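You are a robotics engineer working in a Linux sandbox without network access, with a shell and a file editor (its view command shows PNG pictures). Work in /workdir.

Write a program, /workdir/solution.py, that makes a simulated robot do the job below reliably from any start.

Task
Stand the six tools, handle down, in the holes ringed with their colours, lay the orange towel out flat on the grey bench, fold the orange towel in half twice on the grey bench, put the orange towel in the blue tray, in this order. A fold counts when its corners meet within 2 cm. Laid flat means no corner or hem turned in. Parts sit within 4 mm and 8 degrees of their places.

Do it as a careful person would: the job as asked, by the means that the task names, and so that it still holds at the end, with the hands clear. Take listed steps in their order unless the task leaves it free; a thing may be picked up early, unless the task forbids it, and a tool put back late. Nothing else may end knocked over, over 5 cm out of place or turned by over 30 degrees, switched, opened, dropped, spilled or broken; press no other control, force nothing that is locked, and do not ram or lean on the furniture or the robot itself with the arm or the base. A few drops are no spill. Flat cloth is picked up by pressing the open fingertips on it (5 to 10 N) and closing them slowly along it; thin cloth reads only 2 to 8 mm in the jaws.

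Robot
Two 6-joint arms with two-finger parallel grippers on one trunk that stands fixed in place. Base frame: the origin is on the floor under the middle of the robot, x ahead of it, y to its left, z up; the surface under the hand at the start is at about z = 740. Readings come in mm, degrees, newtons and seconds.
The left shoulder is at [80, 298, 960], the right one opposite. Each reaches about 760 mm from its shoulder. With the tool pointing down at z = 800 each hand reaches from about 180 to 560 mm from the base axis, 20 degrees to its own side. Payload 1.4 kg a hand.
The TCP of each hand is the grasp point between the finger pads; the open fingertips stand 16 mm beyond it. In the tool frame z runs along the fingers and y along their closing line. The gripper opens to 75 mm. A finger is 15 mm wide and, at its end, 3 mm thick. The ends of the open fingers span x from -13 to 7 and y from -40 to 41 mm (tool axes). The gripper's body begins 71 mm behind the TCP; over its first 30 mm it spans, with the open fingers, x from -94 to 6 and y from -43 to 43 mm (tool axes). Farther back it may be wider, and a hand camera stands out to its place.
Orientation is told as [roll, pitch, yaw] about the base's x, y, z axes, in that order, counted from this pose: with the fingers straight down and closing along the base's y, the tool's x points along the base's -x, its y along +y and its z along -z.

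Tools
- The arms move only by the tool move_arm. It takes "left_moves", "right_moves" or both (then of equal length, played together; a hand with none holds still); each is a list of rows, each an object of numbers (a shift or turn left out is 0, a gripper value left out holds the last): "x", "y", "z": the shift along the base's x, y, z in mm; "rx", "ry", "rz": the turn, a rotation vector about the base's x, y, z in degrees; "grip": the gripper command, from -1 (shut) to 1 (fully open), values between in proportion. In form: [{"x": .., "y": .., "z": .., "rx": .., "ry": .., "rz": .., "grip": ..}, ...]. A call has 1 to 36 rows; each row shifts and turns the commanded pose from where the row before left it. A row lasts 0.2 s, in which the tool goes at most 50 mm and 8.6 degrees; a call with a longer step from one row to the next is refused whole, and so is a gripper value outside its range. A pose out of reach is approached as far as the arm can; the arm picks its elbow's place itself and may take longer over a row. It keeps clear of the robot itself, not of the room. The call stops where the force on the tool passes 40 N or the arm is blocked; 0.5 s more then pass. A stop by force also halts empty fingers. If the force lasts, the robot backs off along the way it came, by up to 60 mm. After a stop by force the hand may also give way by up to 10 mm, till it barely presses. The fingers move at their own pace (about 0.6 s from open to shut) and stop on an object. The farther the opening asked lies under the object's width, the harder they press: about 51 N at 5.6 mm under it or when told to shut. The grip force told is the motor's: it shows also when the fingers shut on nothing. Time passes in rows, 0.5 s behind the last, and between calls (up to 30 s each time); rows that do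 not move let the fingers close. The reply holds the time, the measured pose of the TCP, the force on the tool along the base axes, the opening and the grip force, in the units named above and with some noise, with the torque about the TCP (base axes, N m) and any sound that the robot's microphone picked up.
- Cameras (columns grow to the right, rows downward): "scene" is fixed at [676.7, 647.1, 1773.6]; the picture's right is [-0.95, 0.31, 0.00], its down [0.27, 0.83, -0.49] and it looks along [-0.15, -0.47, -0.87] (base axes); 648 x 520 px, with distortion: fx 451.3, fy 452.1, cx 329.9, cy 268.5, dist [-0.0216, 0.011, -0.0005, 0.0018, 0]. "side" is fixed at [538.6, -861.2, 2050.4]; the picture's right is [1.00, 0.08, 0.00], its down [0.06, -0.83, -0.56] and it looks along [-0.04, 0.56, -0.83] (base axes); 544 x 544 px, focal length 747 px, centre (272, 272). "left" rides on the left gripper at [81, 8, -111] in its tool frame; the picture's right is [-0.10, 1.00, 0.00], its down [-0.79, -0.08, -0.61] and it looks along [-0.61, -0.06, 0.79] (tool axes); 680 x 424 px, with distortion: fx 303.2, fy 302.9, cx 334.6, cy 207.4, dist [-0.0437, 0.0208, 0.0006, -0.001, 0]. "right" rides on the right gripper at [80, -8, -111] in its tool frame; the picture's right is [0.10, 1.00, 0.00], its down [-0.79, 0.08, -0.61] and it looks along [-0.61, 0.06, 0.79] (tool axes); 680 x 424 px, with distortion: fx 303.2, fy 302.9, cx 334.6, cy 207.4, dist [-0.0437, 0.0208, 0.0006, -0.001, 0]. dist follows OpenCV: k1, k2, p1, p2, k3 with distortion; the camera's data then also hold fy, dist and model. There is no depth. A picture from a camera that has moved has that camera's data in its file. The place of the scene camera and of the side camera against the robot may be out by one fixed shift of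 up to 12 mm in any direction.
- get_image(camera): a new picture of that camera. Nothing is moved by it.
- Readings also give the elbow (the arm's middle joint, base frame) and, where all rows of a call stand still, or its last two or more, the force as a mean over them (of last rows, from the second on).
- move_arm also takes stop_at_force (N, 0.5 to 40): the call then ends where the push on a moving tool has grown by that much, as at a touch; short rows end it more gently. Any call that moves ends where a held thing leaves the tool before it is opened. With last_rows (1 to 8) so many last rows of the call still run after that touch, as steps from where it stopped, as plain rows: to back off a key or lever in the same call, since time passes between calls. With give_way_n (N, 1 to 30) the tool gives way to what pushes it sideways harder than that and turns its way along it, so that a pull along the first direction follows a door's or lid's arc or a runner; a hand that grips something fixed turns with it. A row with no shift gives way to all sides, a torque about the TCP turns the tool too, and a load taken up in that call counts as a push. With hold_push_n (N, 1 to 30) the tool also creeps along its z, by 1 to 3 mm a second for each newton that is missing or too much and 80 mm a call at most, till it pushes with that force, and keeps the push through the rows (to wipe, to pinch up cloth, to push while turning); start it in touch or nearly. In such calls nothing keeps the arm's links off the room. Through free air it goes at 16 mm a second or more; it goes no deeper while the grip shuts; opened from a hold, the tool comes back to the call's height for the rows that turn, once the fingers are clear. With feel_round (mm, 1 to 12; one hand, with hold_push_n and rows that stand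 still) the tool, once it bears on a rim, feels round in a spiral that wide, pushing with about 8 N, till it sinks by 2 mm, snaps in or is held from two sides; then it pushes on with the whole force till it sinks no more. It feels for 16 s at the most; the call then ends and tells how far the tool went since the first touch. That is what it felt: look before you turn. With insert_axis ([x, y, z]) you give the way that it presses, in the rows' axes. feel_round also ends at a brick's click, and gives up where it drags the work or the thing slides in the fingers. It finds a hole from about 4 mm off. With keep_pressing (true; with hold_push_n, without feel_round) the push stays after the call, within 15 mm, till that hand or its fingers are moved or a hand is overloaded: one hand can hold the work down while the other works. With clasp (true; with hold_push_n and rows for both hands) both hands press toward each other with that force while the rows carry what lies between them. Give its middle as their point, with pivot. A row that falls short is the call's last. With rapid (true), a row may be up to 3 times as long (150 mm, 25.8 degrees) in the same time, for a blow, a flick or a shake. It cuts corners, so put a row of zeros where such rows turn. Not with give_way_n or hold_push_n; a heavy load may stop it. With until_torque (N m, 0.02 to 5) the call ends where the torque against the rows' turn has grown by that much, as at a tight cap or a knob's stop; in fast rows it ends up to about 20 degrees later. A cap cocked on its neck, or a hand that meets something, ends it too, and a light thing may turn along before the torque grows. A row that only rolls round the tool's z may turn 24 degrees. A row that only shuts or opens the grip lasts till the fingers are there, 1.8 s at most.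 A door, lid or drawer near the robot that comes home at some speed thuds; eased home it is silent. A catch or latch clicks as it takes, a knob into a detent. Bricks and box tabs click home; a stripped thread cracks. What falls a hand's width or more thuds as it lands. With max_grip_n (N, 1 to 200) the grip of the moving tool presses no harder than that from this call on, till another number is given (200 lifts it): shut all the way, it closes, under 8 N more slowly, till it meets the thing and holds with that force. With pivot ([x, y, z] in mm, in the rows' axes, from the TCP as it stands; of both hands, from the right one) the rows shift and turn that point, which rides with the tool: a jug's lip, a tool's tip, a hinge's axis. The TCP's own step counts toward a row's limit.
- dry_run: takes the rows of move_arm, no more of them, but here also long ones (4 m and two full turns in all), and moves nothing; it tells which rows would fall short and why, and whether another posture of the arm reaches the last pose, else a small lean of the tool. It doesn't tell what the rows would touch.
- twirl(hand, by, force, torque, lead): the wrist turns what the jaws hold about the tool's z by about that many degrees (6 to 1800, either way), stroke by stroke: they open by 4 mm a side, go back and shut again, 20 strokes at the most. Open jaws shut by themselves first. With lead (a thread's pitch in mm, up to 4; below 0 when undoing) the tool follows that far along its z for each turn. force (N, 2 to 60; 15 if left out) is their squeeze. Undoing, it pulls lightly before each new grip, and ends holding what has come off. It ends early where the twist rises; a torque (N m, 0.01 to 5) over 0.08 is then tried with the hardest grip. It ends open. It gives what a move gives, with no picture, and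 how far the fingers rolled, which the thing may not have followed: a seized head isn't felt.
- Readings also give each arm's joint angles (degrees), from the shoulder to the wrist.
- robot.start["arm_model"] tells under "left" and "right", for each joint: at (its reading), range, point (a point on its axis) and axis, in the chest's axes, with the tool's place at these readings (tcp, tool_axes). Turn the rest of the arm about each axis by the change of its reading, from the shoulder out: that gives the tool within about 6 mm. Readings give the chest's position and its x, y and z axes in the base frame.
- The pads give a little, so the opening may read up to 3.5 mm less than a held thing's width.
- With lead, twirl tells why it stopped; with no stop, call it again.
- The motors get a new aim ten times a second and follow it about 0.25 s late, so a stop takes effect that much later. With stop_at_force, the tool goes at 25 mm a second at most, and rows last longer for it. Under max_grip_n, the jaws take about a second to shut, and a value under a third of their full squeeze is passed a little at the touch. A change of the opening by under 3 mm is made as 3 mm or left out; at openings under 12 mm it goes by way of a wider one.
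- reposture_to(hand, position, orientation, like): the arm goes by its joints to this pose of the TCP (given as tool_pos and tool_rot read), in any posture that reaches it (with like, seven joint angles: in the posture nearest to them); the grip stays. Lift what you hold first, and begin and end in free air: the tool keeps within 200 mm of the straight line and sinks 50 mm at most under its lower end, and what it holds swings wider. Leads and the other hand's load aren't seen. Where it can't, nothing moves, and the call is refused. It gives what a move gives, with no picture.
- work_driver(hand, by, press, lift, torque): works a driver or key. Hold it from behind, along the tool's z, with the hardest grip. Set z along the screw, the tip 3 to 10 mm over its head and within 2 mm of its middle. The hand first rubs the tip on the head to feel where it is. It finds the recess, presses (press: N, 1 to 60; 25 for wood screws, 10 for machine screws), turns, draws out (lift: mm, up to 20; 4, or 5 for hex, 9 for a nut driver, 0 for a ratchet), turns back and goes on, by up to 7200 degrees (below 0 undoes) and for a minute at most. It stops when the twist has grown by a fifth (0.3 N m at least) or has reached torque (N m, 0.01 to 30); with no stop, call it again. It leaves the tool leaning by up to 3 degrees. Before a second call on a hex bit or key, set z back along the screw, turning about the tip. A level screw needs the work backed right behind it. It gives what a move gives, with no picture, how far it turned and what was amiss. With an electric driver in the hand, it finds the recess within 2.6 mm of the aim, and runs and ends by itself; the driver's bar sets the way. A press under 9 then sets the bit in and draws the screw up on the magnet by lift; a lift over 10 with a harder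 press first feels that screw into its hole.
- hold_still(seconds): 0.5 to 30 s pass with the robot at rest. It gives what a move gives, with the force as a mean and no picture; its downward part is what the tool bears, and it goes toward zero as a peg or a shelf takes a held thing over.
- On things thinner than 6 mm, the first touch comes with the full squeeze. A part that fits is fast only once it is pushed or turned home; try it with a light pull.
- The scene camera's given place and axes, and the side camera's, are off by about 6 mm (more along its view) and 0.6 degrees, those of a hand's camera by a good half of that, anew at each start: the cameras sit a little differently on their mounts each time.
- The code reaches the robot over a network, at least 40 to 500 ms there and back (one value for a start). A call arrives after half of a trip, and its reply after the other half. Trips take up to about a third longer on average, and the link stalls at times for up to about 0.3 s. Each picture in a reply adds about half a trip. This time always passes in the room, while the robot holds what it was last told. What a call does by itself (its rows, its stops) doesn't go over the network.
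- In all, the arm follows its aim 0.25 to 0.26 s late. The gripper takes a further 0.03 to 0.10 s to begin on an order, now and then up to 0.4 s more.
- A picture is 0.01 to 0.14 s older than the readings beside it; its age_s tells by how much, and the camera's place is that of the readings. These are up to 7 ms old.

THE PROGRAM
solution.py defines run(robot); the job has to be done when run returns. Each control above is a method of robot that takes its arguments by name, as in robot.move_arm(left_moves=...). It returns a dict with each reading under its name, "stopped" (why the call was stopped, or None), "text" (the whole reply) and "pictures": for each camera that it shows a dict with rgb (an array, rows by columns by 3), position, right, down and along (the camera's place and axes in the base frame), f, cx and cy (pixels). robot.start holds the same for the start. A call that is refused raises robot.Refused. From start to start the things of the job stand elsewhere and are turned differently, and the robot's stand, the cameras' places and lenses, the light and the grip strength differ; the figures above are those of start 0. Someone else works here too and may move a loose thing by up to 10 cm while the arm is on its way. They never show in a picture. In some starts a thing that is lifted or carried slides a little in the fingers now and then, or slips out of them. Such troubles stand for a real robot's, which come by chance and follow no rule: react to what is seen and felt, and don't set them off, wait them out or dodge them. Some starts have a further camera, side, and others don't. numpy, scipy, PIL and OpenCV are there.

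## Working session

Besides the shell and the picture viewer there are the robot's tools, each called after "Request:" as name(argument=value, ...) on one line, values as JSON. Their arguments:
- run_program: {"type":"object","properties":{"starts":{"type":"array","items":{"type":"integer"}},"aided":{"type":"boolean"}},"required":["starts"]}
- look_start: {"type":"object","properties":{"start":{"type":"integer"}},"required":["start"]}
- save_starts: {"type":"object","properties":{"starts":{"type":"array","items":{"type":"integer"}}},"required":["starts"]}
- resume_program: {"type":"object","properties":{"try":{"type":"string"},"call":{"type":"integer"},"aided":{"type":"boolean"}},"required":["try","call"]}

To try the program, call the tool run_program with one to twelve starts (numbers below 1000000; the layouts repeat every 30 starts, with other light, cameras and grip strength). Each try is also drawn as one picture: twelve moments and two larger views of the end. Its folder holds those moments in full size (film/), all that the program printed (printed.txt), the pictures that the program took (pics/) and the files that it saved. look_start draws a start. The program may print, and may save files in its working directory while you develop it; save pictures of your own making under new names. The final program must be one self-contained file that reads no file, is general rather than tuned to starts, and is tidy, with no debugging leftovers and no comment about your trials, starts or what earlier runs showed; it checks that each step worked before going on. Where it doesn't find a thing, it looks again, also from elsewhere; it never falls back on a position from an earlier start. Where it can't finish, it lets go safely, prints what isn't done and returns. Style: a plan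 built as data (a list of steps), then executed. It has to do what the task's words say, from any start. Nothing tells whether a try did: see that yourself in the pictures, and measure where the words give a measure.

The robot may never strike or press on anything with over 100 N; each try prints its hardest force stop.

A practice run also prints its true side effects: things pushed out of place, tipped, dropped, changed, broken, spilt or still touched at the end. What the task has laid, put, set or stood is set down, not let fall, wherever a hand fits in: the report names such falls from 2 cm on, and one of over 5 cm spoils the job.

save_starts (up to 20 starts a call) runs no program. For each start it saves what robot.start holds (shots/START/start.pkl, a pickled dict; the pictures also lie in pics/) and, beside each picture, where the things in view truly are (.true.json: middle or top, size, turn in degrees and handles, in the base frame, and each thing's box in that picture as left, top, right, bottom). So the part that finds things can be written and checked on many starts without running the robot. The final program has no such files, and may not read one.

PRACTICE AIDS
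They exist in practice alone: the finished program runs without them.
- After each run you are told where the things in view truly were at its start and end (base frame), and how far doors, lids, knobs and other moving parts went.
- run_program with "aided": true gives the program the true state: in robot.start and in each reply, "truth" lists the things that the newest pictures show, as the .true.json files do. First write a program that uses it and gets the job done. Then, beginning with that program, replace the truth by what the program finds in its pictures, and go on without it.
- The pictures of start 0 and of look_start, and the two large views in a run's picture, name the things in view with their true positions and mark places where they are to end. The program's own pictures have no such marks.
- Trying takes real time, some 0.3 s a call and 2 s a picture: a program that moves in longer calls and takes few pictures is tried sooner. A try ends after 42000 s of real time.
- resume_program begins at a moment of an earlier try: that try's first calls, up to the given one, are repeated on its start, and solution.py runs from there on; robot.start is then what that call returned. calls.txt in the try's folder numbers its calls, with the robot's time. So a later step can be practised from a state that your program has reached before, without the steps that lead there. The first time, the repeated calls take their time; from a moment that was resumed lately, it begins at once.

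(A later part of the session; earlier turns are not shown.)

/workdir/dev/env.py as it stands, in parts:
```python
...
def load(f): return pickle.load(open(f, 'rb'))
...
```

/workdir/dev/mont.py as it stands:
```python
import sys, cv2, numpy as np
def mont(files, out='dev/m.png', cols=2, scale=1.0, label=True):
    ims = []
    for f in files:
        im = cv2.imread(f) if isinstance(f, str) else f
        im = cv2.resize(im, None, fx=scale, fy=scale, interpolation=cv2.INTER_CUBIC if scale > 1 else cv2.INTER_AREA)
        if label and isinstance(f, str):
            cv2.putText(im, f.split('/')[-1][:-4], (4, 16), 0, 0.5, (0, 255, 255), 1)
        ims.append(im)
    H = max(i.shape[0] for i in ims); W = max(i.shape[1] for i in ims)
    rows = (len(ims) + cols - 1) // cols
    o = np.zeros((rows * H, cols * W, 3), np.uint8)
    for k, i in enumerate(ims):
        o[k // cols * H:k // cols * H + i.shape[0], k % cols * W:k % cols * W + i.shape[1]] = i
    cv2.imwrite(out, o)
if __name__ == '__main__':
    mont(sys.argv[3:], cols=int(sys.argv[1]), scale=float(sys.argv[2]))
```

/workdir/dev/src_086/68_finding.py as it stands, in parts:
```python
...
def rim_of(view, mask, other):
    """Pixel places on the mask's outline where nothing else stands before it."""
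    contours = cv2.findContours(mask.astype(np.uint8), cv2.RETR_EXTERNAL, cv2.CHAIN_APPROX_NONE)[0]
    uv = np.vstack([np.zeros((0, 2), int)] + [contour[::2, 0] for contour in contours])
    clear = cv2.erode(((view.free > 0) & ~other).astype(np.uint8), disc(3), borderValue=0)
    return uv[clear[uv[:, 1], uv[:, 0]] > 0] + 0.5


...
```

```bash
cd /workdir/dev; cat src/50_survey.py | sed -n 1,140p; cat devlib.py
```

```text
# ---------------------------------------------------------------- what stands on the bench

PLATFORM = (0, 0, 828), (168, 435, 35)  # middle and half size of the slab that the arms stand on
TRAY_HALF, TRAY_WALL, TRAY_TOP, TRAY_FLOOR = np.array([150.0, 120.0]), 6.0, 30.0, 4.0


def box_gap(points, centre, half):
    outside = abs(points - centre) - half
    return length(np.maximum(outside, 0)) + np.minimum(outside.max(-1), 0)


def tool_gap(points, handle):
    end, axis = handle
    s = np.clip((points - end) @ axis, 0, TOOL_LENGTH)
    return length(points - end - np.outer(s, axis)) - np.where(s > HANDLE_LENGTH + 15, HEAD_RADIUS, HANDLE_RADIUS)


def level_pose(xy, yaw):
    return at_height(xy, BENCH), rz(yaw)


class Fixture:
    """A rigid thing with a frame of its own, which pictures of its edges keep up to date."""
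    middle = np.zeros(3)

    def __init__(self, pose):
        self.pose = pose

    @property
    def yaw(self):
        return heading(self.pose[1][:, 0])

    def to_base(self, points):
        return self.pose[0] + np.asarray(points, float) @ self.pose[1].T

    def to_local(self, points):
        return (np.asarray(points, float) - self.pose[0]) @ self.pose[1]

    def placed(self, pose):
        return chain(self.pose, pose)

    def anchor(self, view, guesses=()):
        """The thing's frame as the view shows it, or None; it is sought where it was and at the guessed frames."""
        trials = [(self.pose, 3.0, 0.5, (6, 4, 3, 2)), (self.pose, 4.0, 0.5, (16, 10, 6, 4, 3, 2))]
        trials += [(guess, 12.0, 1.5, (12, 8, 5, 3, 2)) for guess in guesses]
        best = (None, None, 0, 0.0)
        for frame, shift, twist, reaches in trials:
            fit = fit_camera(view, chain(undo(frame), view.pose), np.repeat([shift, twist], 3), self.edges, reaches)
            best = max(best, fit, key=lambda f: f[2])
            if best[3] > 0.85:
                break
        pose, _, agree, share = best
        frame = chain(view.pose, undo(pose)) if agree >= 22 and share > 0.5 else None
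        LOG('   anchor', type(self).__name__, view.name, agree, share, frame and frame[0] + frame[1] @ self.middle - self.to_base(self.middle))
        if frame and agree >= 50:
            R = rz(heading(frame[1][:, 0]))
            self.pose = frame[0] + (frame[1] - R) @ self.middle, R
        return frame


class Board(Fixture):
    """The board: which tool belongs in which notch, and where the tools lie that do not stand yet."""

    def __init__(self, pose, notches):
        super().__init__(pose)
        self.notches = notches
        self.lying = {colour: self.in_notch(colour) for colour in COLOURS}

    def in_notch(self, colour):
        return np.array([NOTCH_X[self.notches[colour]], HANDLE_END_Y, NOTCH_Z]), np.array([0.0, -1.0, 0.0])

    def edges(self, eye):
        return board_edges(eye, self.lying)

    def gap(self, points, but=None):
        points = self.to_local(points)
        return np.min([box_gap(points, (0, 0, 0), (*BOARD_HALF, BOARD_TOP)), box_gap(points, (STAND_X, 0, 0), (*STAND_HALF, STAND_TOP))]
                      + [box_gap(points, (-40, y, 0), (130, 4, RAIL_TOP)) for y in RAIL_Y]
                      + [tool_gap(points, handle) for colour, handle in self.lying.items() if colour != but], axis=0)


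class Stand(Fixture):
    """The stand, in the frame that the board has while the stand is at its place on it."""
    middle = np.array([STAND_X, 0.0, STAND_TOP])

    def __init__(self, pose, rings):
        super().__init__(pose)
        self.rings, self.filled = rings, set()

    def hole(self, colour):
        return hole_place(self.rings[colour])

    def in_hole(self, colour):
        return self.hole(colour) - HOLE_DEPTH * UP, UP

    def edges(self, eye):
        return stand_edges(eye, self.rings)

    def gap(self, points):
        points = self.to_local(points)
        return np.min([box_gap(points, (STAND_X, 0, 0), (*STAND_HALF, STAND_TOP))] + [tool_gap(points, self.in_hole(c)) for c in self.filled], axis=0)


class Tray(Fixture):
    """The tray, in a frame on the bench under its middle, x along its length; its place is x, y and heading."""

    def __init__(self, place):
        super().__init__(level_pose(place, place[2]))
        self.place, self.corners = np.array(place, float), rectangle(self.pose[0], place[2], TRAY_HALF)

    def is_near(self, other, distance, angle):
        return length(self.pose[0] - other.pose[0]) < distance and abs(wrap(self.yaw - other.yaw, 180)) < angle

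    def gap(self, points):
        points = self.to_local(points)
        wall = abs(box_gap(points[:, :2], 0, TRAY_HALF - TRAY_WALL / 2)) - TRAY_WALL / 2
        return np.maximum(wall, points[:, 2] - TRAY_TOP)


class Scene:
    """The robot and all that is known about the bench."""

    def __init__(self, robot):
        self.rig = Rig(robot)
        self.board = self.stand = self.tray = None
        self.workplace = np.array([260.0, 0.0])  # the middle of the flat towel's near hem
        self.tray_moved = np.zeros(3)  # the shift and turn that the robot has given the tray
        self.tray_booked = None  # the tray as it was last seen from afar; close views place it a little differently
        self.tray_touched = False  # whether the robot may have moved it since
        self.towel = None  # its corners, while it lies flat or folded
        self.pickups = 0  # how often it was taken up as a heap
        self.open_side = None  # the heading in which its own corners lie, while it is folded
        self.gaps = {}  # how far apart these were last seen in each folded state
        self.trim = self.overshoot = 0.0  # how much farther the second fold is laid, and how far too far it then came to lie
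        self.holds = {}  # for each hand with cloth, its axes while the cloth runs from it along the base's x

    def book_tray(self):
        if self.tray_touched:


# ======== development helpers (not part of the final program)
import copy, os, pickle, time, traceback
np.set_printoptions(precision=1, suppress=True, linewidth=220)
_STATE = dict(t=0.0, calls=0, truth={}, n=0)
def LOG(*a):
    with open('log.txt', 'a') as f:
        print('%6.1f #%d' % (_STATE['t'], _STATE['calls']), *[round(float(x), 2) if isinstance(x, (float, np.floating)) else x for x in a], file=f)
def SAVE(name, image):
    _STATE['n'] += 1
    cv2.imwrite('d%03d_%s.png' % (_STATE['n'], name), np.ascontiguousarray(image[..., ::-1]) if image.ndim == 3 else image)
def DUMP(name, thing):
    _STATE['n'] += 1
    pickle.dump(thing, open('d%03d_%s.pkl' % (_STATE['n'], name), 'wb'))
def TRUTH(name):
    return _STATE['truth'].get(name)
def ALIAS():
    import sys, types
    m = types.ModuleType('<run_path>'); m.__dict__.update(globals()); sys.modules['<run_path>'] = m
def _slim(self):
    d = dict(self.__dict__); d.pop('lab', None); d['free'] = d['free'].astype(np.uint8); return d
def _fat(self, d):
    self.__dict__.update(d); self.free = self.free.astype(np.float32); self.lab = cv2.cvtColor(self.rgb.astype(np.float32) / 255, cv2.COLOR_RGB2Lab)
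View.__getstate__, View.__setstate__ = _slim, _fat
class Spy:
    def __init__(self, robot):
        ALIAS()
        self._r = robot; self.start = robot.start; self.Refused = robot.Refused
        self._see(robot.start)
    def _see(self, r):
        _STATE['t'] = r.get('t', _STATE['t'])
        for o in r.get('truth', []):
            if 'top' in o: _STATE.setdefault('places', {})[o['name']] = o
            if 'centre' in o: _STATE['truth'][o['name']] = o
        odd = {k: v for k, v in r.items() if not any(s in k for s in ('tool_', 'ft_force', 'torque', 'gripper_', 'joint angles', 'elbow', 'chest', 'truth', 'pictures', 'text', 'arm_model', 'joints allow', 'mean force', 'taken', 'stops so far', 'stopped in')) and k != 't' and v}
        if odd: LOG('  REPLY', odd)
    def __getattr__(self, name):
        def call(**k):
            r = getattr(self._r, name)(**k)
            _STATE['calls'] += 1
            self._see(r)
            return r
        return call
def CHECKPOINT(tag, scene, *things):
    robot, scene.rig.robot = scene.rig.robot, None
    pickle.dump((scene, things), open('cp_%d.pkl' % _STATE['calls'], 'wb'))
    scene.rig.robot = robot
    LOG('checkpoint', tag)
def RESTORE(robot, path):
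    scene, things = pickle.load(open(path, 'rb'))
    scene.rig.robot = robot
    if getattr(scene, 'tray', None) is None:
        scene.tray = None
    _STATE['calls'] = int(path.split('_')[-1][:-4])
    return (scene, *things)
def TOWEL():
    o = TRUTH('orange towel')
    return np.array(o['own_corners'])
def SNAP(rig, tag, names=None):
    views = [rig.look(n) for n in (names or rig.fixed)]
    DUMP(tag, views)
    o = TRUTH('orange towel') or {}
    LOG('SNAP', _STATE['n'], tag, np.array(o.get('own_corners', [])).astype(int).tolist(), o.get('lies_open'), o.get('top_z'), {k: v for k, v in o.items() if k not in ('name', 'centre', 'corners', 'own_corners', 'lies_open', 'top_z', 'box')})
    return views
def TRUE_TRAY(scene):
    o = TRUTH('blue tray') or _STATE['places']['blue tray']
    scene.tray = Tray(level_pose(o.get('centre', o.get('top')), wrap(o['yaw'] + 90, 180)))
def P(*a): return np.array(a, float)
def two(rig, a, b, Ra, Rb):
    return {rig.left: (np.array(a, float), Ra), rig.right: (np.array(b, float), Rb)}
def go(rig, *steps, **k):
    LOG('   slack', [[round(a.slack(p)) for a, p in poses.items()] for poses in steps])
    rig.move({a: [poses[a] for poses in steps] for a in steps[0]}, **k)
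def VARIANT(base, variants):
    "the variant for this try, by the number of its folder"
    import glob
    n = max(int(os.path.basename(d)[:3]) for d in glob.glob('/workdir/runs/[0-9]*'))
    LOG('VARIANT', n, os.getcwd(), variants[(n - base) % len(variants)])
    return variants[(n - base) % len(variants)]
def CORNERS():
    o = TRUTH('orange towel') or {}
    return '| %s %s' % (str(np.array(o.get('own_corners', [])).astype(int).tolist()).replace(' ', ''), o.get('lies_open'))
VAR = {}
def REPORT():
    o = TRUTH('orange towel'); t = TRUTH('blue tray')
    if not o: return ''
    c = np.array(o['own_corners']); d = cdist(c[:, :2], c[:, :2]); order = c[:, 2].argsort()
    return 'open %s top %s pairs %s by height %s tray %s' % (o.get('lies_open'), o.get('top_z'), d[np.triu_indices(4, 1)].round(), (c[order] - c[order[0]] * [1, 1, 0]).astype(int).tolist(), t and (t['centre'], t['yaw']))
def AUTORESTORE(robot):
    import glob, re
    best = (1e9, None)
    for log in glob.glob('/workdir/runs/*/log.txt'):
        for t, n in re.findall(r'([\d.]+) #(\d+) checkpoint', open(log).read()):
            path = os.path.dirname(log) + '/cp_%s.pkl' % n
            if abs(float(t) - robot.start['t']) < 1.5 and os.path.exists(path):
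                s, _ = pickle.load(open(path, 'rb'))
                d = sum(length(forward(a.side, a.q)[0] - robot.start[a.name + '_tool_pos']) for a in s.rig.arms.values()) + abs(float(t) - robot.start['t'])
                best = min(best, (d, path))
    out = RESTORE(robot, best[1])
    LOG('restored', best)
    for a in out[0].rig.arms.values():
        a.read(robot.start)
    return out
def ORDER():
    "truth indices: A1 (lower, left), A2 (upper, left), B1 (lower, right), B2 (upper, right) of the halved towel"
    if not TRUTH('orange towel'): return
    c = TOWEL(); o = c[:, 0].argsort(); held, free = o[:2], o[2:]
    held = held[np.argsort(-c[held, 1])]; free = free[np.argsort(-c[free, 1])]
    VAR['order'] = [free[0], held[0], free[1], held[1]]
class _Rows(np.ndarray):
    def __str__(self): return '| ' + str(np.asarray(self).round(1).tolist()).replace(' ', '')
def STACK():
    return (TOWEL()[VAR['order']] if 'order' in VAR else np.zeros((4, 3))).view(_Rows)
```

```bash
cd /workdir; ls runs/086_start217 | grep -E "over|wall" | head; sed -n 140,175p dev/src/50_survey.py; cat dev/env.py; sed -n 136,142p runs/086_start217/log.txt | cut -c1-200
```

```text
d021_over.pkl
d022_wall.pkl
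d023_over.pkl
d024_wall.pkl
d025_over.pkl
d031_over.pkl
d034_over.pkl
d035_over.pkl
d037_hover.pkl
d038_hover.pkl
        if self.tray_touched:
            self.tray_moved += self.tray.place - self.tray_booked.place
            self.tray_moved[2] = wrap(self.tray_moved[2], 180)
        self.tray_booked, self.tray_touched = self.tray, False

    @property
    def tray_home(self):
        """The tray as it would stand without the robot's doing."""
        return Tray(self.tray_booked.place - self.tray_moved)

    def gap(self, points, but=None):
        """How far each point is from the rigid things on the bench."""
        return np.min([self.board.gap(points, but)] + [thing.gap(points) for thing in (self.stand, self.tray) if thing and thing is not but], axis=0)

    def clearance(self, points, but=None):
        """The least distance of these points from the bench and the rigid things on it."""
        return min(points[:, 2].min() - BENCH, self.gap(points, but).min())

    def room(self, arm, pose, opening, other=None, but=None):
        """The least distance of an arm from the things, the robot and the other arm; the fingertips may touch the bench."""
        centres, radii = body_of(arm.side, pose, opening)
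        gaps = np.minimum(self.gap(centres, but), box_gap(centres, *PLATFORM))
        behind_tips = (centres - pose[0]) @ pose[1][:, 2] < -20
        room = min((gaps - radii).min(), centres[behind_tips, 2].min() - BENCH)
        if other is not None:
            others, sizes = body_of(-arm.side, other, 45)
            apart = cdist(centres, others) - radii[:, None] - sizes
            room = min(room, apart.min() - 6, apart[1:4].min() - 20, apart[:, 1:4].min() - 20)
        return room


# ---------------------------------------------------------------- finding the board and calibrating on it

def viewing_pose(arm, target, distance, yaw, roll=0.0):
    """A hand pose that shows the target in the free upper half of the picture, as nearly from above as the arm allows."""
    for lean in range(0, 70, 4):
import glob, sys
sys.path.insert(0, '/workdir/dev')
for _f in sorted(glob.glob('/workdir/dev/src/[0-9]*.py')) + ['/workdir/dev/devlib.py']:
    exec(compile(open(_f).read(), _f, 'exec'))
ALIAS()
from mont import mont
def LOG(*a): print(*[round(float(x), 2) if isinstance(x, (float, np.floating)) else x for x in a])
def SAVE(name, image): pass
def DUMP(name, thing): pass
def load(f): return pickle.load(open(f, 'rb'))
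import json
def picture_of(f):
    p = json.load(open(f[:-4] + '.json')); p['rgb'] = cv2.imread(f)[..., ::-1].copy(); return p
class Replay:
    "gives the pictures of a run in their order"
    def __init__(self, run):
        self.start = load('/workdir/shots/%s/start.pkl' % run.split('start')[1])
        self.files = [f for f in sorted(glob.glob('/workdir/runs/%s/pics/*.png' % run)) if not os.path.basename(f).startswith('000')]
    def get_image(self, camera):
        f = self.files.pop(0); assert camera in os.path.basename(f), (f, camera)
        return {'pictures': {camera: picture_of(f)}}
def survey_views(run, n=14):
    r = Replay(run); rig = Rig(r); views = []
    while len(views) < n:
        name = os.path.basename(r.files[0])[:-4].split('_')[-1]
        if name == 'right' and len(views) > 4 and views[-1].name == 'left': break
        views.append(rig.look(name))
    return rig, views
class Fake:
    "a robot that goes exactly where it is told"
    Refused = Exception
    def __init__(self, scene): self.scene = scene
def fake(scene):
    rig = scene.rig
    def play(aims, grips=None, rest=0, **k):
        for a in aims:
            a.aim = aims[a][-1]; a.q = a.aim.copy()
            if grips and a in grips: a.width = max(grips[a][-1], 4)
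        return True
    rig.play = play
    for a in rig.arms.values(): a.aims = lambda track: track
 336.9 #221    anchor Stand right 76 0.67 [ 2.6 -1.1 -2.6]
 336.9 #221   STANDS red 0.97 [(1, 760.0)]
 336.9 #221 checkpoint stand the red tool in its hole
 336.9 #221 STEP lay the towel flat
 336.9 #221    travel 70 0 -1.4 16.6
 342.8 #226    tray rs [ 402.8 -334. ] -7.91 [  0.  40.   0. 184.] 0.75
 342.8 #226    tray rs [ 380.6 -362.4] 82.64 [  0. 264. 184.   0.] 0.95
```

```bash
cd /workdir/dev; cat > q1.py <<'E'
from env import *
views = load('/workdir/runs/086_start217/d021_over.pkl')
ims=[]
for v in views:
    im = v.rgb[...,::-1].copy()
    im[v.free==0] //= 2
    for u in rim_of(v, v.tray, v.towel).astype(int): cv2.circle(im, tuple(u), 1, (0,255,0), -1)
    ims.append(im)
mont(ims,'/workdir/dev/m.png',2,1.0)
E
python3 q1.py
```

```text
(no output)
```

View /workdir/dev/m.png

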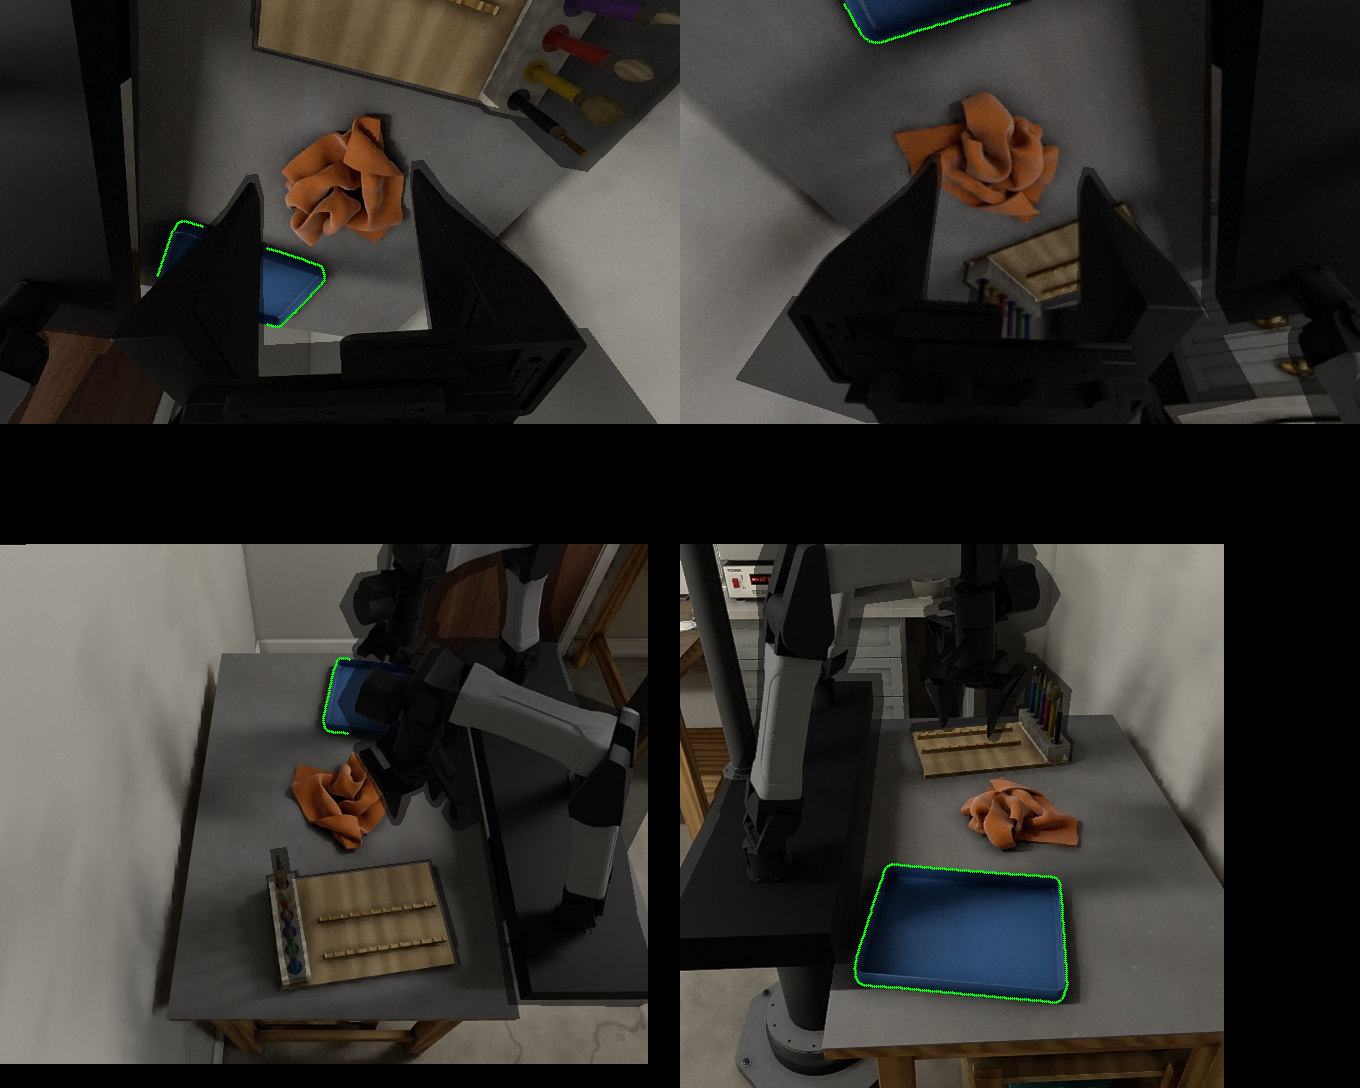

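```bash
cd /workdir; cat dev/src/60_tools.py
```

```text
# ---------------------------------------------------------------- standing the tools
# A handle is given as (end, axis): the middle of its free end, and the direction from there to the head.

GRASP_LEAN, GRASP_OPENING, LET_GO_OPENING = 22.0, 34.0, 26.0
# A handle that meets the near rim slides in as the wrist yields, one on the far rim jams: so aim a little short.
HOLE_AIM = np.array([-0.6, 0.0, 0.0])


def handle_in(frame, handle):
    return frame[0] + frame[1] @ handle[0], frame[1] @ handle[1]


def handle_scores(views, colour, ends, axes, first=2.0):
    """For each of many handles, how well the views show its colour on it, from first on, and none around it: 1 at best."""
    s = np.arange(first, HANDLE_LENGTH - 1, 3.0)
    total = count = 0
    for view in views:
        mask = cv2.GaussianBlur(colour_mask(view, colour).astype(np.float32), (0, 0), 0.8)
        side = unit(np.cross(axes, ends - view.pose[0]))[:, None]

        def amount(image, stations, offsets):
            return sum(sample(image, view.project(ends[:, None] + stations[:, None] * axes[:, None] + o * side)).sum(1) for o in offsets) / len(offsets)

        shown = amount(view.free, s, (-3.5, 0, 3.5))
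        beyond = np.array([-3.0, -6, -9, HANDLE_LENGTH + 4, HANDLE_LENGTH + 8])[0 if first < 5 else 3:]
        total = total + 1.5 * amount(mask, s, (-3.5, 0, 3.5)) - 0.5 * shown - amount(mask, s, (-10, 10)) - amount(mask, beyond, (0,))
        count = count + shown
    return total / max(count.max(), 8)


def fit_handle(views, colour, handle, frame, spread, with_end=True):
    """Fits a handle to the edges in the views; spread tells its freedom in the frame's axes. Also tells the share of edges that agree."""
    middle = handle[0] + HANDLE_LENGTH / 2 * handle[1]

    def trial(x):
        axis = turn(frame @ x[3:]) @ handle[1]
        return middle + frame @ x[:3] - HANDLE_LENGTH / 2 * axis, axis

    def edges_in(view, x):
        outline = Outline()
        outline.handle(*trial(x), view.pose[0], colour, 20, with_end)
        return outline.arrays()

    x = np.zeros(6)
    for reach in (7, 4, 3, 2):
        matches = [match_edges(view, view.pose, edges_in(view, x), reach, reach > 2) for view in views]

        def misfit(y):
            across = np.concatenate([((view.project(edges_in(view, y)[0][found]) - uv) * normal).sum(1)
                                     for view, (uv, normal, found) in zip(views, matches)]) / max(reach / 5, 0.5)
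            return np.concatenate([np.sign(across) * np.sqrt(np.log1p(across ** 2)), y / spread])

        solved = least_squares(misfit, x, method='lm', max_nfev=60)
        x = solved.x
    in_view = sum(view.sees(edges_in(view, x)[0]).sum() for view in views)
    return trial(x), (abs(solved.fun[:-6]) < 1.3).sum() / max(in_view, 20)


def lying_handle(views, colour, middle, yaw):
    """The handle that lies near this middle and heading, from two views or more; or None."""
    rng = np.random.default_rng(0)
    mean, spread = np.array([*middle, yaw, 0.0]), np.array([9, 9, 12, 6, 7.0])
    for _ in range(6):
        x = mean + spread * rng.standard_normal((1200, 5))
        axes = np.column_stack([np.cos(np.radians(x[:, 3])), np.sin(np.radians(x[:, 3])), np.tan(np.radians(x[:, 4]))])
        axes = unit(axes)
        scores = handle_scores(views, colour, x[:, :3] - HANDLE_LENGTH / 2 * axes, axes)
        elite = x[np.argsort(scores)[-40:]]
        mean, spread = elite.mean(0), 1.3 * elite.std(0) + 0.2
    k = scores.argmax()
    middle, axis = x[k, :3], axes[k]

    def head_shows(way):
        line = middle + np.outer(np.arange(4.0, 32, 2) + HANDLE_LENGTH / 2, way)
        side = 17 * unit(np.cross(way, UP))
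        shown = [sample(v.lab, v.project(np.array([line - side / 6, line, line + side / 6, line - side, line + side]))) for v in views]
        return np.mean([length(s[:3, None] - s[None, 3:]).min(1).mean() for s in shown])

    axis = max((axis, -axis), key=head_shows)
    (end, axis), share = fit_handle(views, colour, (middle - HANDLE_LENGTH / 2 * axis, axis), np.eye(3), np.full(6, 3.0))
    LOG('  candidate', middle, yaw, scores[k], share, end, axis * 57.3)
    above_bench = min(end[2], end[2] + HANDLE_LENGTH * axis[2]) > BENCH - 4
    return (end, axis) if scores[k] > 0.45 and share > 0.55 and above_bench else None


def find_fixtures(scene):
    """Looks for the stand and the board anew; returns the views."""
    rig, board, stand = scene.rig, scene.board, scene.stand
    withdraw(rig)
    views = [rig.look(name) for name in rig.fixed]
    found = set()
    for fixture, shift, swerve in ((stand, 0, 20), (board, 0, -20), (stand, -90, 40), (stand, 90, -30)):
        if fixture not in found:
            view = look_at(rig, rig.left, fixture.to_base(fixture.middle + [0, shift, 0]), 360, swerve)
            if view:
                views.append(view)
                if stand.anchor(view, [level_pose(*search_stand(view, stand.rings))]):
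                    found.add(stand)
                if board.anchor(view, [stand.pose, level_pose(*search_board(view)[:2])]):
                    found.add(board)
    if stand not in found:
        raise Failure('the stand is not in view')
    return views


def likely_places(scene, colour, views):
    """Middles and headings at which a tool may lie: in its notch, where the views show its colour, and where further views do."""
    end, axis = handle_in(scene.board.pose, scene.board.in_notch(colour))
    yield end + HANDLE_LENGTH / 2 * axis, heading(axis)
    plan, marks = Plan((120, -200), (860, 560), 4.0), [[(s, 0, 0) for s in np.linspace(-48, 48, 13)]]
    for further in ((), ((350, 50), (600, 50), (350, 430), (600, 430))):
        views = views + [view for xy in further for view in [look_at(scene.rig, scene.rig.left, at_height(xy, BENCH), 400)] if view]
        layers = {z: standing_out(plan, views, [colour], z, 1.0) for z in (7, 19, 31, 43)}
        for _ in range(3):
            (_, xy, yaw), z = max(((best_match(plan, [layer], marks, range(0, 180, 8)), z) for z, layer in layers.items()), key=lambda b: b[0][0])
            yield at_height(xy, BENCH + z), yaw
            for layer in layers.values():
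                layer[length(plan.xy - xy) < 40] = 0


def find_tool(scene, colour, views):
    """Finds a tool that is not where it was, by looking at the likely places from close by."""
    rig, board = scene.rig, scene.board
    board.lying.pop(colour, None)
    for middle, yaw in likely_places(scene, colour, views):
        close = [view for swerve in (-40, 40) for view in [look_at(rig, rig.left, middle, 270, swerve)] if view]
        handle = len(close) == 2 and lying_handle(close, colour, middle, yaw)
        if handle:
            board.lying[colour] = handle_in(undo(board.pose), handle)
            return
    raise Failure('it is nowhere to be seen')


def plan_grasp(scene, colour, handle, stations):
    """The hand's pose that takes this handle with most room and reach, with the camera toward the handle's end; or None."""
    end, axis = handle
    level = along(heading(axis))
    points = np.vstack([gripper_points(GRASP_OPENING), gripper_points(2 * HANDLE_RADIUS)])
    best = (-4.0, None)
    for roll in (0, -8, 8, -16, 16, -24, 24, -34, 34):
        tilt = swing_onto(level, axis) @ turn(roll * level)
        R = tilt @ hand_axes(heading(axis), -GRASP_LEAN)
        for station in stations:
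            for height in (4, 7, 10, 12):
                pose = end + station * axis + height * tilt @ UP, R
                reach = min(scene.rig.left.slack(raised(pose, up)) for up in (0, 60))
                if reach > 2:
                    room = scene.clearance(pose[0] + points @ R.T, but=colour)
                    merit = min(room, 3.5) + 0.2 * min(reach, 10) - 0.03 * abs(roll) - 0.3 * height + 0.06 * (station - stations[0])
                    if merit > best[0]:
                        centres, radii = body_of(scene.rig.left.side, pose, GRASP_OPENING)
                        merit += 0.3 * min((scene.stand.gap(centres[:9]) - radii[:9]).min() - 8, 0)
                        best = max(best, (merit, pose, room, reach, roll, station, height), key=lambda b: b[0])
    LOG('  grasp', best[0], *best[2:])
    return best[1]


def is_holding(arm):
    return 1.0 < arm.width < 22


def holds_tool(arm):
    return 7 < arm.width < 16


def take_tool(scene, colour):
    """Picks up a lying tool; returns its handle in the hand's frame."""
    rig, board, arm = scene.rig, scene.board, scene.rig.left
    end, axis = handle = handle_in(board.pose, board.lying[colour])
    grasp = (plan_grasp(scene, colour, handle, (50, 56, 62, 68))
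             or plan_grasp(scene, colour, (end + HANDLE_LENGTH * axis, -axis), (48, 54, 60)))
    if grasp is None:
        raise Failure('the hand cannot get at it')
    held = handle_in(undo(grasp), handle)
    hover = raised(grasp, 55)
    above = at_height(hover[0], max(hover[0][2] + 40, min(arm.pose[0][2], BENCH + 170))), hover[1]
    rig.move({arm: [above], rig.right: [rest_pose(rig.right)]}, straight=False, openings={arm: GRASP_OPENING}, rest=0)
    rig.move({arm: [hover]}, rest=3)
    view = rig.look('left')
    if abs(board.lying[colour][0] - board.in_notch(colour)[0]).max() < 8:
        handle = handle_in(board.anchor(view) or board.pose, board.lying[colour])
    seen, share = fit_handle([view], colour, handle, rz(heading(axis)), np.array([8, 3, 0.5, 0.3, 0.3, 2.0]))
    score = handle_scores([view], colour, seen[0][None], seen[1][None])[0]
    LOG('  lying', seen[0] - handle[0], seen[1] * 57.3, share, score)
    if share < 0.5 or score < 0.25:
        raise Failure('it has moved')
    R = swing_onto(axis, seen[1]) @ grasp[1]
    grasp = seen[0] - R @ held[0], R
    arrived = (rig.move({arm: [raised(grasp, 25)]}, speed=90, rest=2) and rig.settle({arm: raised(grasp, 25)}, 2.0, weights=(1, 1, 0.4)) < 8
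               and rig.move({arm: [grasp]}, speed=50, rest=2) and rig.settle({arm: grasp}, 1.3) < 3.5)
    LOG('  settled', arrived, arm.pose[0] - grasp[0])
    if arrived:
        rig.grip([arm], [24, 16, 0], rest=2)
    if not (arrived and holds_tool(arm)):
        rig.grip([arm], [GRASP_OPENING], rest=2)
        rig.move({arm: [raised(grasp, 55)]}, speed=60)
        raise Failure('the fingers do not get hold of it')
    end, axis = handle_in(undo(arm.pose), seen)
    del board.lying[colour]
    rig.move({arm: [raised(grasp, 25)]}, speed=60, rest=0)
    return end * [1, 0, 1], unit(axis * [1, 0, 1])


def lay_tool_back(scene, colour, held):
    """Lays the held tool into its notch and lets go."""
    rig, board, arm = scene.rig, scene.board, scene.rig.left
    end, axis = handle_in(board.pose, board.in_notch(colour))
    R = hand_axes(heading(axis) + (180 if held[1][0] > 0 else 0), -GRASP_LEAN)
    R = swing_onto(R @ held[1], axis) @ R
    R = max((turn(roll * axis) @ R for roll in (0, -12, 12, -24, 24)), key=lambda R: min(arm.slack((end - R @ held[0], R)), 8))
    goal = end + 2 * UP - R @ held[0], R
    rig.move({arm: [raised(arm.pose, max(BENCH + 150 - arm.pose[0][2], 0)), raised(goal, 110)]}, straight=False, rest=0)
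    for height in (25, 0):
        rig.move({arm: [raised(goal, height)]}, speed=70, rest=2)
        rig.settle({arm: raised(goal, height)}, 2.0, tries=2)
    rig.grip([arm], [18, GRASP_OPENING], rest=2)
    rig.move({arm: [raised(goal, 70)]})
    board.lying[colour] = board.in_notch(colour)


def watching_pose(scene, colour):
    """Where the right hand sees a hole from the side, past the tools that stand."""
    stand, arm = scene.stand, scene.rig.right
    target, R = stand.to_base(stand.hole(colour) + 20 * UP), hand_axes(stand.yaw + 58, 50)
    poses = [(target - distance * R @ unit([-0.43, 0, 0.9]) - R @ arm.mount()[0], R) for distance in range(300, 520, 20)]
    return next((pose for pose in poses if arm.slack(pose) > 5), rest_pose(arm))


def upright_pose(held, end):
    """The hand's pose, in the stand's frame, that holds the tool upright with its handle's end at this place."""
    R = hand_axes(0, 90 - GRASP_LEAN)
    R = swing_onto(R @ held[1], UP) @ R
    return end - R @ held[0], R


def measure_held(scene, colour, held):
    """Looks at the held tool with both hands; returns its handle in the hand's frame, and the stand's frame if the left hand saw it."""
    rig, stand, arm = scene.rig, scene.stand, scene.rig.left
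    views = [rig.look('right'), rig.look('left')]
    if not holds_tool(arm):
        raise Failure('it has slipped out of the fingers')
    DUMP('held', ([copy.deepcopy(v) for v in views], stand, held, colour, arm))
    aside = stand.anchor(views[0])
    if aside is None:
        raise Failure('the stand has moved')
    frame = stand.anchor(views[1])
    views[0].pose = chain(frame or aside, chain(undo(aside), views[0].pose))
    parts = [arm.pose[0] + part @ arm.pose[1].T for part in gripper_parts(arm.width + 2)]
    ring = stand.to_base([stand.hole(colour) + (RING_RADIUS + 1) * along(a) for a in range(0, 360, 30)])
    views[0].hide(parts + [ring])
    views[1].hide([np.vstack(parts[3:6] + parts[8:11]), ring])
    slips = np.array([(angle, slide) for angle in range(-30, 31, 2) for slide in range(-30, 31, 2)])
    ends, axes = np.array([handle_in((arm.pose[0], arm.pose[1] @ ry(a)), (held[0] + s * held[1], held[1])) for a, s in slips]).transpose(1, 0, 2)
    scores = handle_scores(views, colour, ends, axes) - 0.002 * abs(slips).sum(1)
    k = scores.argmax()
    seen, share = fit_handle(views, colour, (ends[k], axes[k]), arm.pose[1], np.array([3, 1.5, 3, 1.5, 4, 1.5]))
    found = handle_in(undo(arm.pose), seen)
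    over = handle_in(undo(frame or aside), seen)
    LOG('  measured', scores[k], share, found[0], found[1] * 57.3, 'over hole', over[0] - stand.hole(colour), over[1] * 57.3, frame is None)
    if scores[k] < 0.25:
        raise Failure('it does not sit in the fingers as it should')
    return found, frame


def aim_at_hole(scene, colour, held):
    """Looks and corrects until the handle's end is just over its hole."""
    rig, stand, arm = scene.rig, scene.stand, scene.rig.left
    aim = stand.hole(colour) + HOLE_AIM
    for attempt in range(7):
        held, seen = measure_held(scene, colour, held)
        frame = seen or stand.pose
        end, axis = handle_in(undo(frame), handle_in(arm.pose, held))
        miss = end - aim
        near = length(axis[:2]) < 0.04 and miss[2] < 12
        if seen and near and abs(miss[0]) < 1.8 + 0.1 * attempt and abs(miss[1]) < 1.0 + 0.1 * attempt:
            break
        goal = chain(frame, upright_pose(held, aim + 6 * UP))
        fine = near and length(miss[:2]) < 5
        if not fine:
            rig.move({arm: [raised(goal, max(miss[2] - 14, 0)), goal]}, speed=50, rest=2)
        rig.settle({arm: goal}, 0.7 if fine else 1.0, held[0], (1, 1, 0.4), swing=not fine)
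    return held, frame


def lower_into_hole(scene, colour, held, frame):
    """Lowers the handle to the bottom of the hole, as far as the hand has room; tells whether it went in."""
    rig, arm = scene.rig, scene.rig.left
    aim, above = scene.stand.hole(colour) + HOLE_AIM, arm.pose

    def miss():
        return handle_in(undo(frame), handle_in(arm.pose, held))[0] - aim

    def pose_at(ahead, depth):
        return above[0] + frame[1] @ [ahead - first[0], 0, -depth - first[2]], above[1]

    first = miss()
    for ahead, depth in ((0, 8), (-3, 9), (0, 13)):
        rig.move({arm: [pose_at(ahead, depth)]}, speed=25, rest=2)
        LOG('  down', depth, miss(), arm.force)
        if miss()[2] < -5.5:
            break
    else:
        rig.move({arm: [raised(above, 3)]}, speed=40, rest=2)
        return False
    points = gripper_points(LET_GO_OPENING) @ above[1].T
    deepest = next((d for d in np.arange(HOLE_DEPTH - 1, 18, -1) if scene.clearance(pose_at(0, d)[0] + points) > 2.5), 18)
    for depth in (17, deepest):
        rig.move({arm: [pose_at(0.4, depth)]}, speed=25, rest=2)
    LOG('  down', depth, miss(), arm.force)
    return miss()[2] < -12


def put_in_hole(scene, colour, held):
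    """Turns the held tool upright, sets it down in its hole, and backs away."""
    rig, stand, arm = scene.rig, scene.stand, scene.rig.left
    hole, watch = stand.hole(colour), watching_pose(scene, colour)
    rig.move({arm: [raised(arm.pose, max(BENCH + 115 - arm.pose[0][2], 0))] + [stand.placed(upright_pose(held, hole + way)) for way in ([-65, 0, 50], 25 * UP)],
              rig.right: [rig.right.pose, pose_between(rig.right.pose, watch, 0.6), watch]}, speed=120, rest=3)
    for _ in range(4):
        held, frame = aim_at_hole(scene, colour, held)
        if lower_into_hole(scene, colour, held, frame):
            break
    else:
        raise Failure('it does not go into its hole')
    rig.grip([arm], [17, LET_GO_OPENING], rest=2)
    (p, R), back = arm.pose, -along(stand.yaw)
    rig.move({arm: [(p + 35 * back + 16 * UP, R), (p + 70 * back + 70 * UP, R)]}, speed=70, rest=1)


def stands_in_hole(scene, colour, view):
    frame = scene.stand.anchor(view)
    if frame is None:
        return False
    end, axis = handle_in(frame, scene.stand.in_hole(colour))
    axes = unit(axis + [(x, y, 0) for x in (-0.03, 0, 0.03) for y in (-0.03, 0, 0.03)])
    score = handle_scores([view], colour, np.tile(end, (len(axes), 1)), axes, HOLE_DEPTH + 4).max()
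    LOG('  STANDS', colour, score, [(o['tilt'], o['foot_top_z'][0]) for n, o in _STATE['truth'].items() if n.startswith(colour + ' ') and 'tray' not in n])
    return score > 0.4


def stand_tool(scene, colour, trouble=None):
    """Stands one tool in its hole, looking for things anew whenever they are not as expected."""
    rig, arm = scene.rig, scene.rig.left
    held = None
    for attempt in range(6):
        try:
            if trouble:
                views = find_fixtures(scene)
                if held and not is_holding(arm):
                    held = None
                if held and (attempt >= 3 or not holds_tool(arm)):
                    held = lay_tool_back(scene, colour, held)
                if not held:
                    rig.move({arm: [rest_pose(arm)], rig.right: [watching_pose(scene, colour)]}, straight=False, openings={arm: FULL_OPENING}, rest=3)
                    if any(stands_in_hole(scene, colour, view) for view in [rig.look('right'), *views] if view.name in SIDES):
                        break
                    rig.move({rig.right: [rest_pose(rig.right)]}, straight=False)
                    find_tool(scene, colour, views)
            held = held or take_tool(scene, colour)
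            if held[1][0] > 0:
                held = lay_tool_back(scene, colour, held)
                held = take_tool(scene, colour)
            put_in_hole(scene, colour, held)
            held = None
            if stands_in_hole(scene, colour, rig.look('right')):
                break
            raise Failure('it does not stand in its hole')
        except TROUBLES as failure:
            trouble = failure
            LOG('TROUBLE', colour, failure, '' if isinstance(failure, Failure) else traceback.format_exc())
    else:
        if held and is_holding(arm):
            lay_tool_back(scene, colour, held)
        raise trouble
    scene.stand.filled.add(colour)


def check_tools(scene):
    """Looks whether all tools still stand, and sees to those that do not seem to."""
    rig, stand = scene.rig, scene.stand
    middle = min(COLOURS, key=lambda colour: abs(stand.hole(colour)[1]))
    travel(scene, {rig.left: rest_pose(rig.left), rig.right: watching_pose(scene, middle)})
    view = rig.look('right')
    for colour in [colour for colour in COLOURS if not stands_in_hole(scene, colour, view)]:
        stand.filled.discard(colour)
        stand_tool(scene, colour, Failure('it does not stand any more'))
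```

```bash
cd /workdir; grep -n "STEP stand" runs/086_start227/log.txt; awk '/STEP stand the red/{f=1} f' runs/086_start227/log.txt | cut -c1-260 | head -70; tail -5 runs/086_start227/printed.txt
```

```text
16:  45.6 #25 STEP stand the green tool in its hole
38: 106.2 #60 STEP stand the purple tool in its hole
54: 145.1 #82 STEP stand the black tool in its hole
73: 191.5 #111 STEP stand the yellow tool in its hole
92: 242.2 #142 STEP stand the blue tool in its hole
111: 298.9 #179 STEP stand the red tool in its hole
 298.9 #179 STEP stand the red tool in its hole
 298.9 #179   grasp 4.66 4.94 18.43 0 56 4
 305.7 #181   REPLY {'left hand out of reach, approached as far as the arm can': "row 3 (row 3: the arm would meet the robot's body; short by 14.0 mm and 3.0 degrees)"}
 306.6 #183    anchor Board left 54 0.93 [-1.1 -0.7 -2.2]
 306.6 #183   lying [0.  0.1 0.2] [ -1.2 -57.3   0.1] 1.0 0.99
 308.2 #184   REPLY {'left hand out of reach, approached as far as the arm can': "row 2 (row 2: the arm would meet the robot's body; short by 3.0 mm and 0.0 degrees)"}
 309.9 #186   REPLY {'left hand out of reach, approached as far as the arm can': "row 1 (row 1: the arm would meet the robot's body; short by 21.0 mm and 3.0 degrees)"}
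 311.8 #188   REPLY {'left hand out of reach, approached as far as the arm can': "row 1 (row 1: the arm would meet the robot's body; short by 17.0 mm and 3.0 degrees)"}
 313.5 #190   REPLY {'left hand out of reach, approached as far as the arm can': "row 1 (row 1: the arm would meet the robot's body; short by 17.0 mm and 3.0 degrees)"}
 315.3 #192   REPLY {'left hand out of reach, approached as far as the arm can': "row 1 (row 1: the arm would meet the robot's body; short by 18.0 mm and 3.0 degrees)"}
 317.1 #194   REPLY {'left hand out of reach, approached as far as the arm can': "row 1 (row 1: the arm would meet the robot's body; short by 18.0 mm and 3.0 degrees)"}
 317.9 #195   settled False [ 7.3 -5.1 36.5]
 320.1 #197   REPLY {'left hand out of reach, approached as far as the arm can': "row 1 (row 1: the arm would meet the robot's body; short by 4.0 mm and 0.0 degrees)"}
 320.1 #197 TROUBLE refused it found no way there; nothing moved
 320.1 #197 TROUBLE red the fingers do not get hold of it 
 321.1 #198   REPLY {'left hand out of reach, approached as far as the arm can': "row 1 (row 1: the arm would meet the robot's body; short by 36.0 mm and 3.0 degrees)"}
 321.1 #198 TROUBLE refused it found no way there; nothing moved
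 323.0 #200   REPLY {'left hand out of reach, approached as far as the arm can': "row 1 (row 1: the arm would meet the robot's body; short by 40.0 mm and 1.0 degrees)"}
 323.0 #200 TROUBLE refused it found no way there; nothing moved
 324.9 #202   REPLY {'left hand out of reach, approached as far as the arm can': "row 1 (row 1: the arm would meet the robot's body; short by 42.0 mm and 0.0 degrees)"}
 324.9 #202 TROUBLE refused it found no way there; nothing moved
 334.8 #208    anchor Stand left 104 0.87 [ 0.5  0.3 -1.1]
 334.8 #208    anchor Board left 11 1.0 None
 339.2 #210    anchor Stand left 74 0.86 [ 0.2 -1.7  0.5]
 339.2 #210    anchor Board left 37 0.95 [ 2.6 -0.1  0.9]
 345.4 #212    anchor Stand right 84 0.74 [ 1.4  0.3 -0.8]
 345.4 #212   STANDS red -0.5 [(90, 760.0)]
 345.4 #212    anchor Stand left 104 0.87 [-1.5  1.5  0.3]
 345.4 #212   STANDS red -0.52 [(90, 760.0)]
 345.4 #212    anchor Stand left 74 0.86 [ 0.2 -1.7  0.5]
 345.4 #212   STANDS red 0.0 [(90, 760.0)]
 363.8 #218   REPLY {'left hand out of reach, approached as far as the arm can': "row 6 (row 6: the arm can't take that pose from this posture; short by 5.0 mm and 3.0 degrees)"}
 367.8 #221   candidate [ 584.3 -244.4  844.2] 8 -0.07 0.05 [ 548.9 -240.2  886.1] [ 35.4  -4.4 -44.8]
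 389.9 #231 TROUBLE red it is nowhere to be seen 
 400.1 #237    anchor Stand left 102 0.87 [-0.4  2.3 -0.4]
 400.1 #237    anchor Board left 12 1.0 None
 404.5 #239    anchor Stand left 78 0.93 [ 0.6 -2.5  0.4]
 404.5 #239    anchor Board left 33 0.97 [ 2.6 -0.3  1.1]
 410.4 #241    anchor Stand right 80 0.7 [ 1.   0.7 -0.6]
 410.4 #241   STANDS red -0.5 [(90, 760.0)]
 410.4 #241    anchor Stand left 102 0.87 [-1.6  1.8  0.2]
 410.4 #241   STANDS red -0.51 [(90, 760.0)]
 410.4 #241    anchor Stand left 78 0.93 [ 0.6 -2.5  0.3]
 410.4 #241   STANDS red -0.5 [(90, 760.0)]
 431.4 #248   candidate [ 556.3 -142.6  877.2] 0 -0.25 0.0 [ 547.8 -140.   822.9] [ 8.8 -2.7 56.6]
 463.4 #264 TROUBLE red it is nowhere to be seen 
 473.3 #270    anchor Stand left 103 0.9 [-0.6  2.2 -0.4]
 473.3 #270    anchor Board left 12 1.0 None
 477.6 #272    anchor Stand left 76 0.9 [ 0.6 -2.   0.3]
 477.6 #272    anchor Board left 33 0.97 [ 2.6 -0.2  1. ]
 483.5 #274    anchor Stand right 81 0.71 [ 1.   0.4 -0.6]
 483.5 #274   STANDS red -0.5 [(90, 760.0)]
 483.5 #274    anchor Stand left 102 0.89 [-1.7  1.6  0.4]
 483.5 #274   STANDS red -0.48 [(90, 760.0)]
 483.5 #274    anchor Stand left 77 0.92 [ 0.6 -2.   0.2]
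 483.5 #274   STANDS red -0.5 [(90, 760.0)]
 504.8 #281   candidate [ 555.9 -144.1  878.3] 8 -0.25 0.0 [ 551.  -143.6  823.5] [ 5.1 -0.5 57.1]
 537.1 #297 TROUBLE red it is nowhere to be seen 
 546.8 #303    anchor Stand left 103 0.89 [-0.5  2.1 -0.5]
 546.8 #303    anchor Board left 12 1.0 None
 551.1 #305    anchor Stand left 75 0.9 [ 0.5 -2.5  0.5]
 551.1 #305    anchor Board left 33 0.97 [ 2.6 -0.4  0.9]
 557.1 #307    anchor Stand right 84 0.74 [ 1.   0.4 -0.5]
 557.1 #307   STANDS red -0.5 [(90, 760.0)]
 557.1 #307    anchor Stand left 103 0.89 [-1.5  2.1  0. ]
 557.1 #307   STANDS red -0.48 [(90, 760.0)]
 557.1 #307    anchor Stand left 75 0.9 [ 0.5 -2.5  0.4]
 557.1 #307   STANDS red -0.5 [(90, 760.0)]
 578.2 #314   candidate [ 556.4 -232.5  828.2] 8 -0.07 0.0 [ 580.1 -238.7  778.9] [-24.7   6.5  51.3]
 610.4 #330 TROUBLE red it is nowhere to be seen 
The left arm keeps its command: it found no way there; nothing moved
The left arm keeps its command: it found no way there; nothing moved
The left arm keeps its command: it found no way there; nothing moved
Could not stand the red tool in its hole: it is nowhere to be seen.
Not done: stand the red tool in its hole; lay the towel flat; fold the towel in half; turn the towel lengthwise; fold the towel in half again; put the towel in the tray; put the tray back; see that all tools stand.
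```

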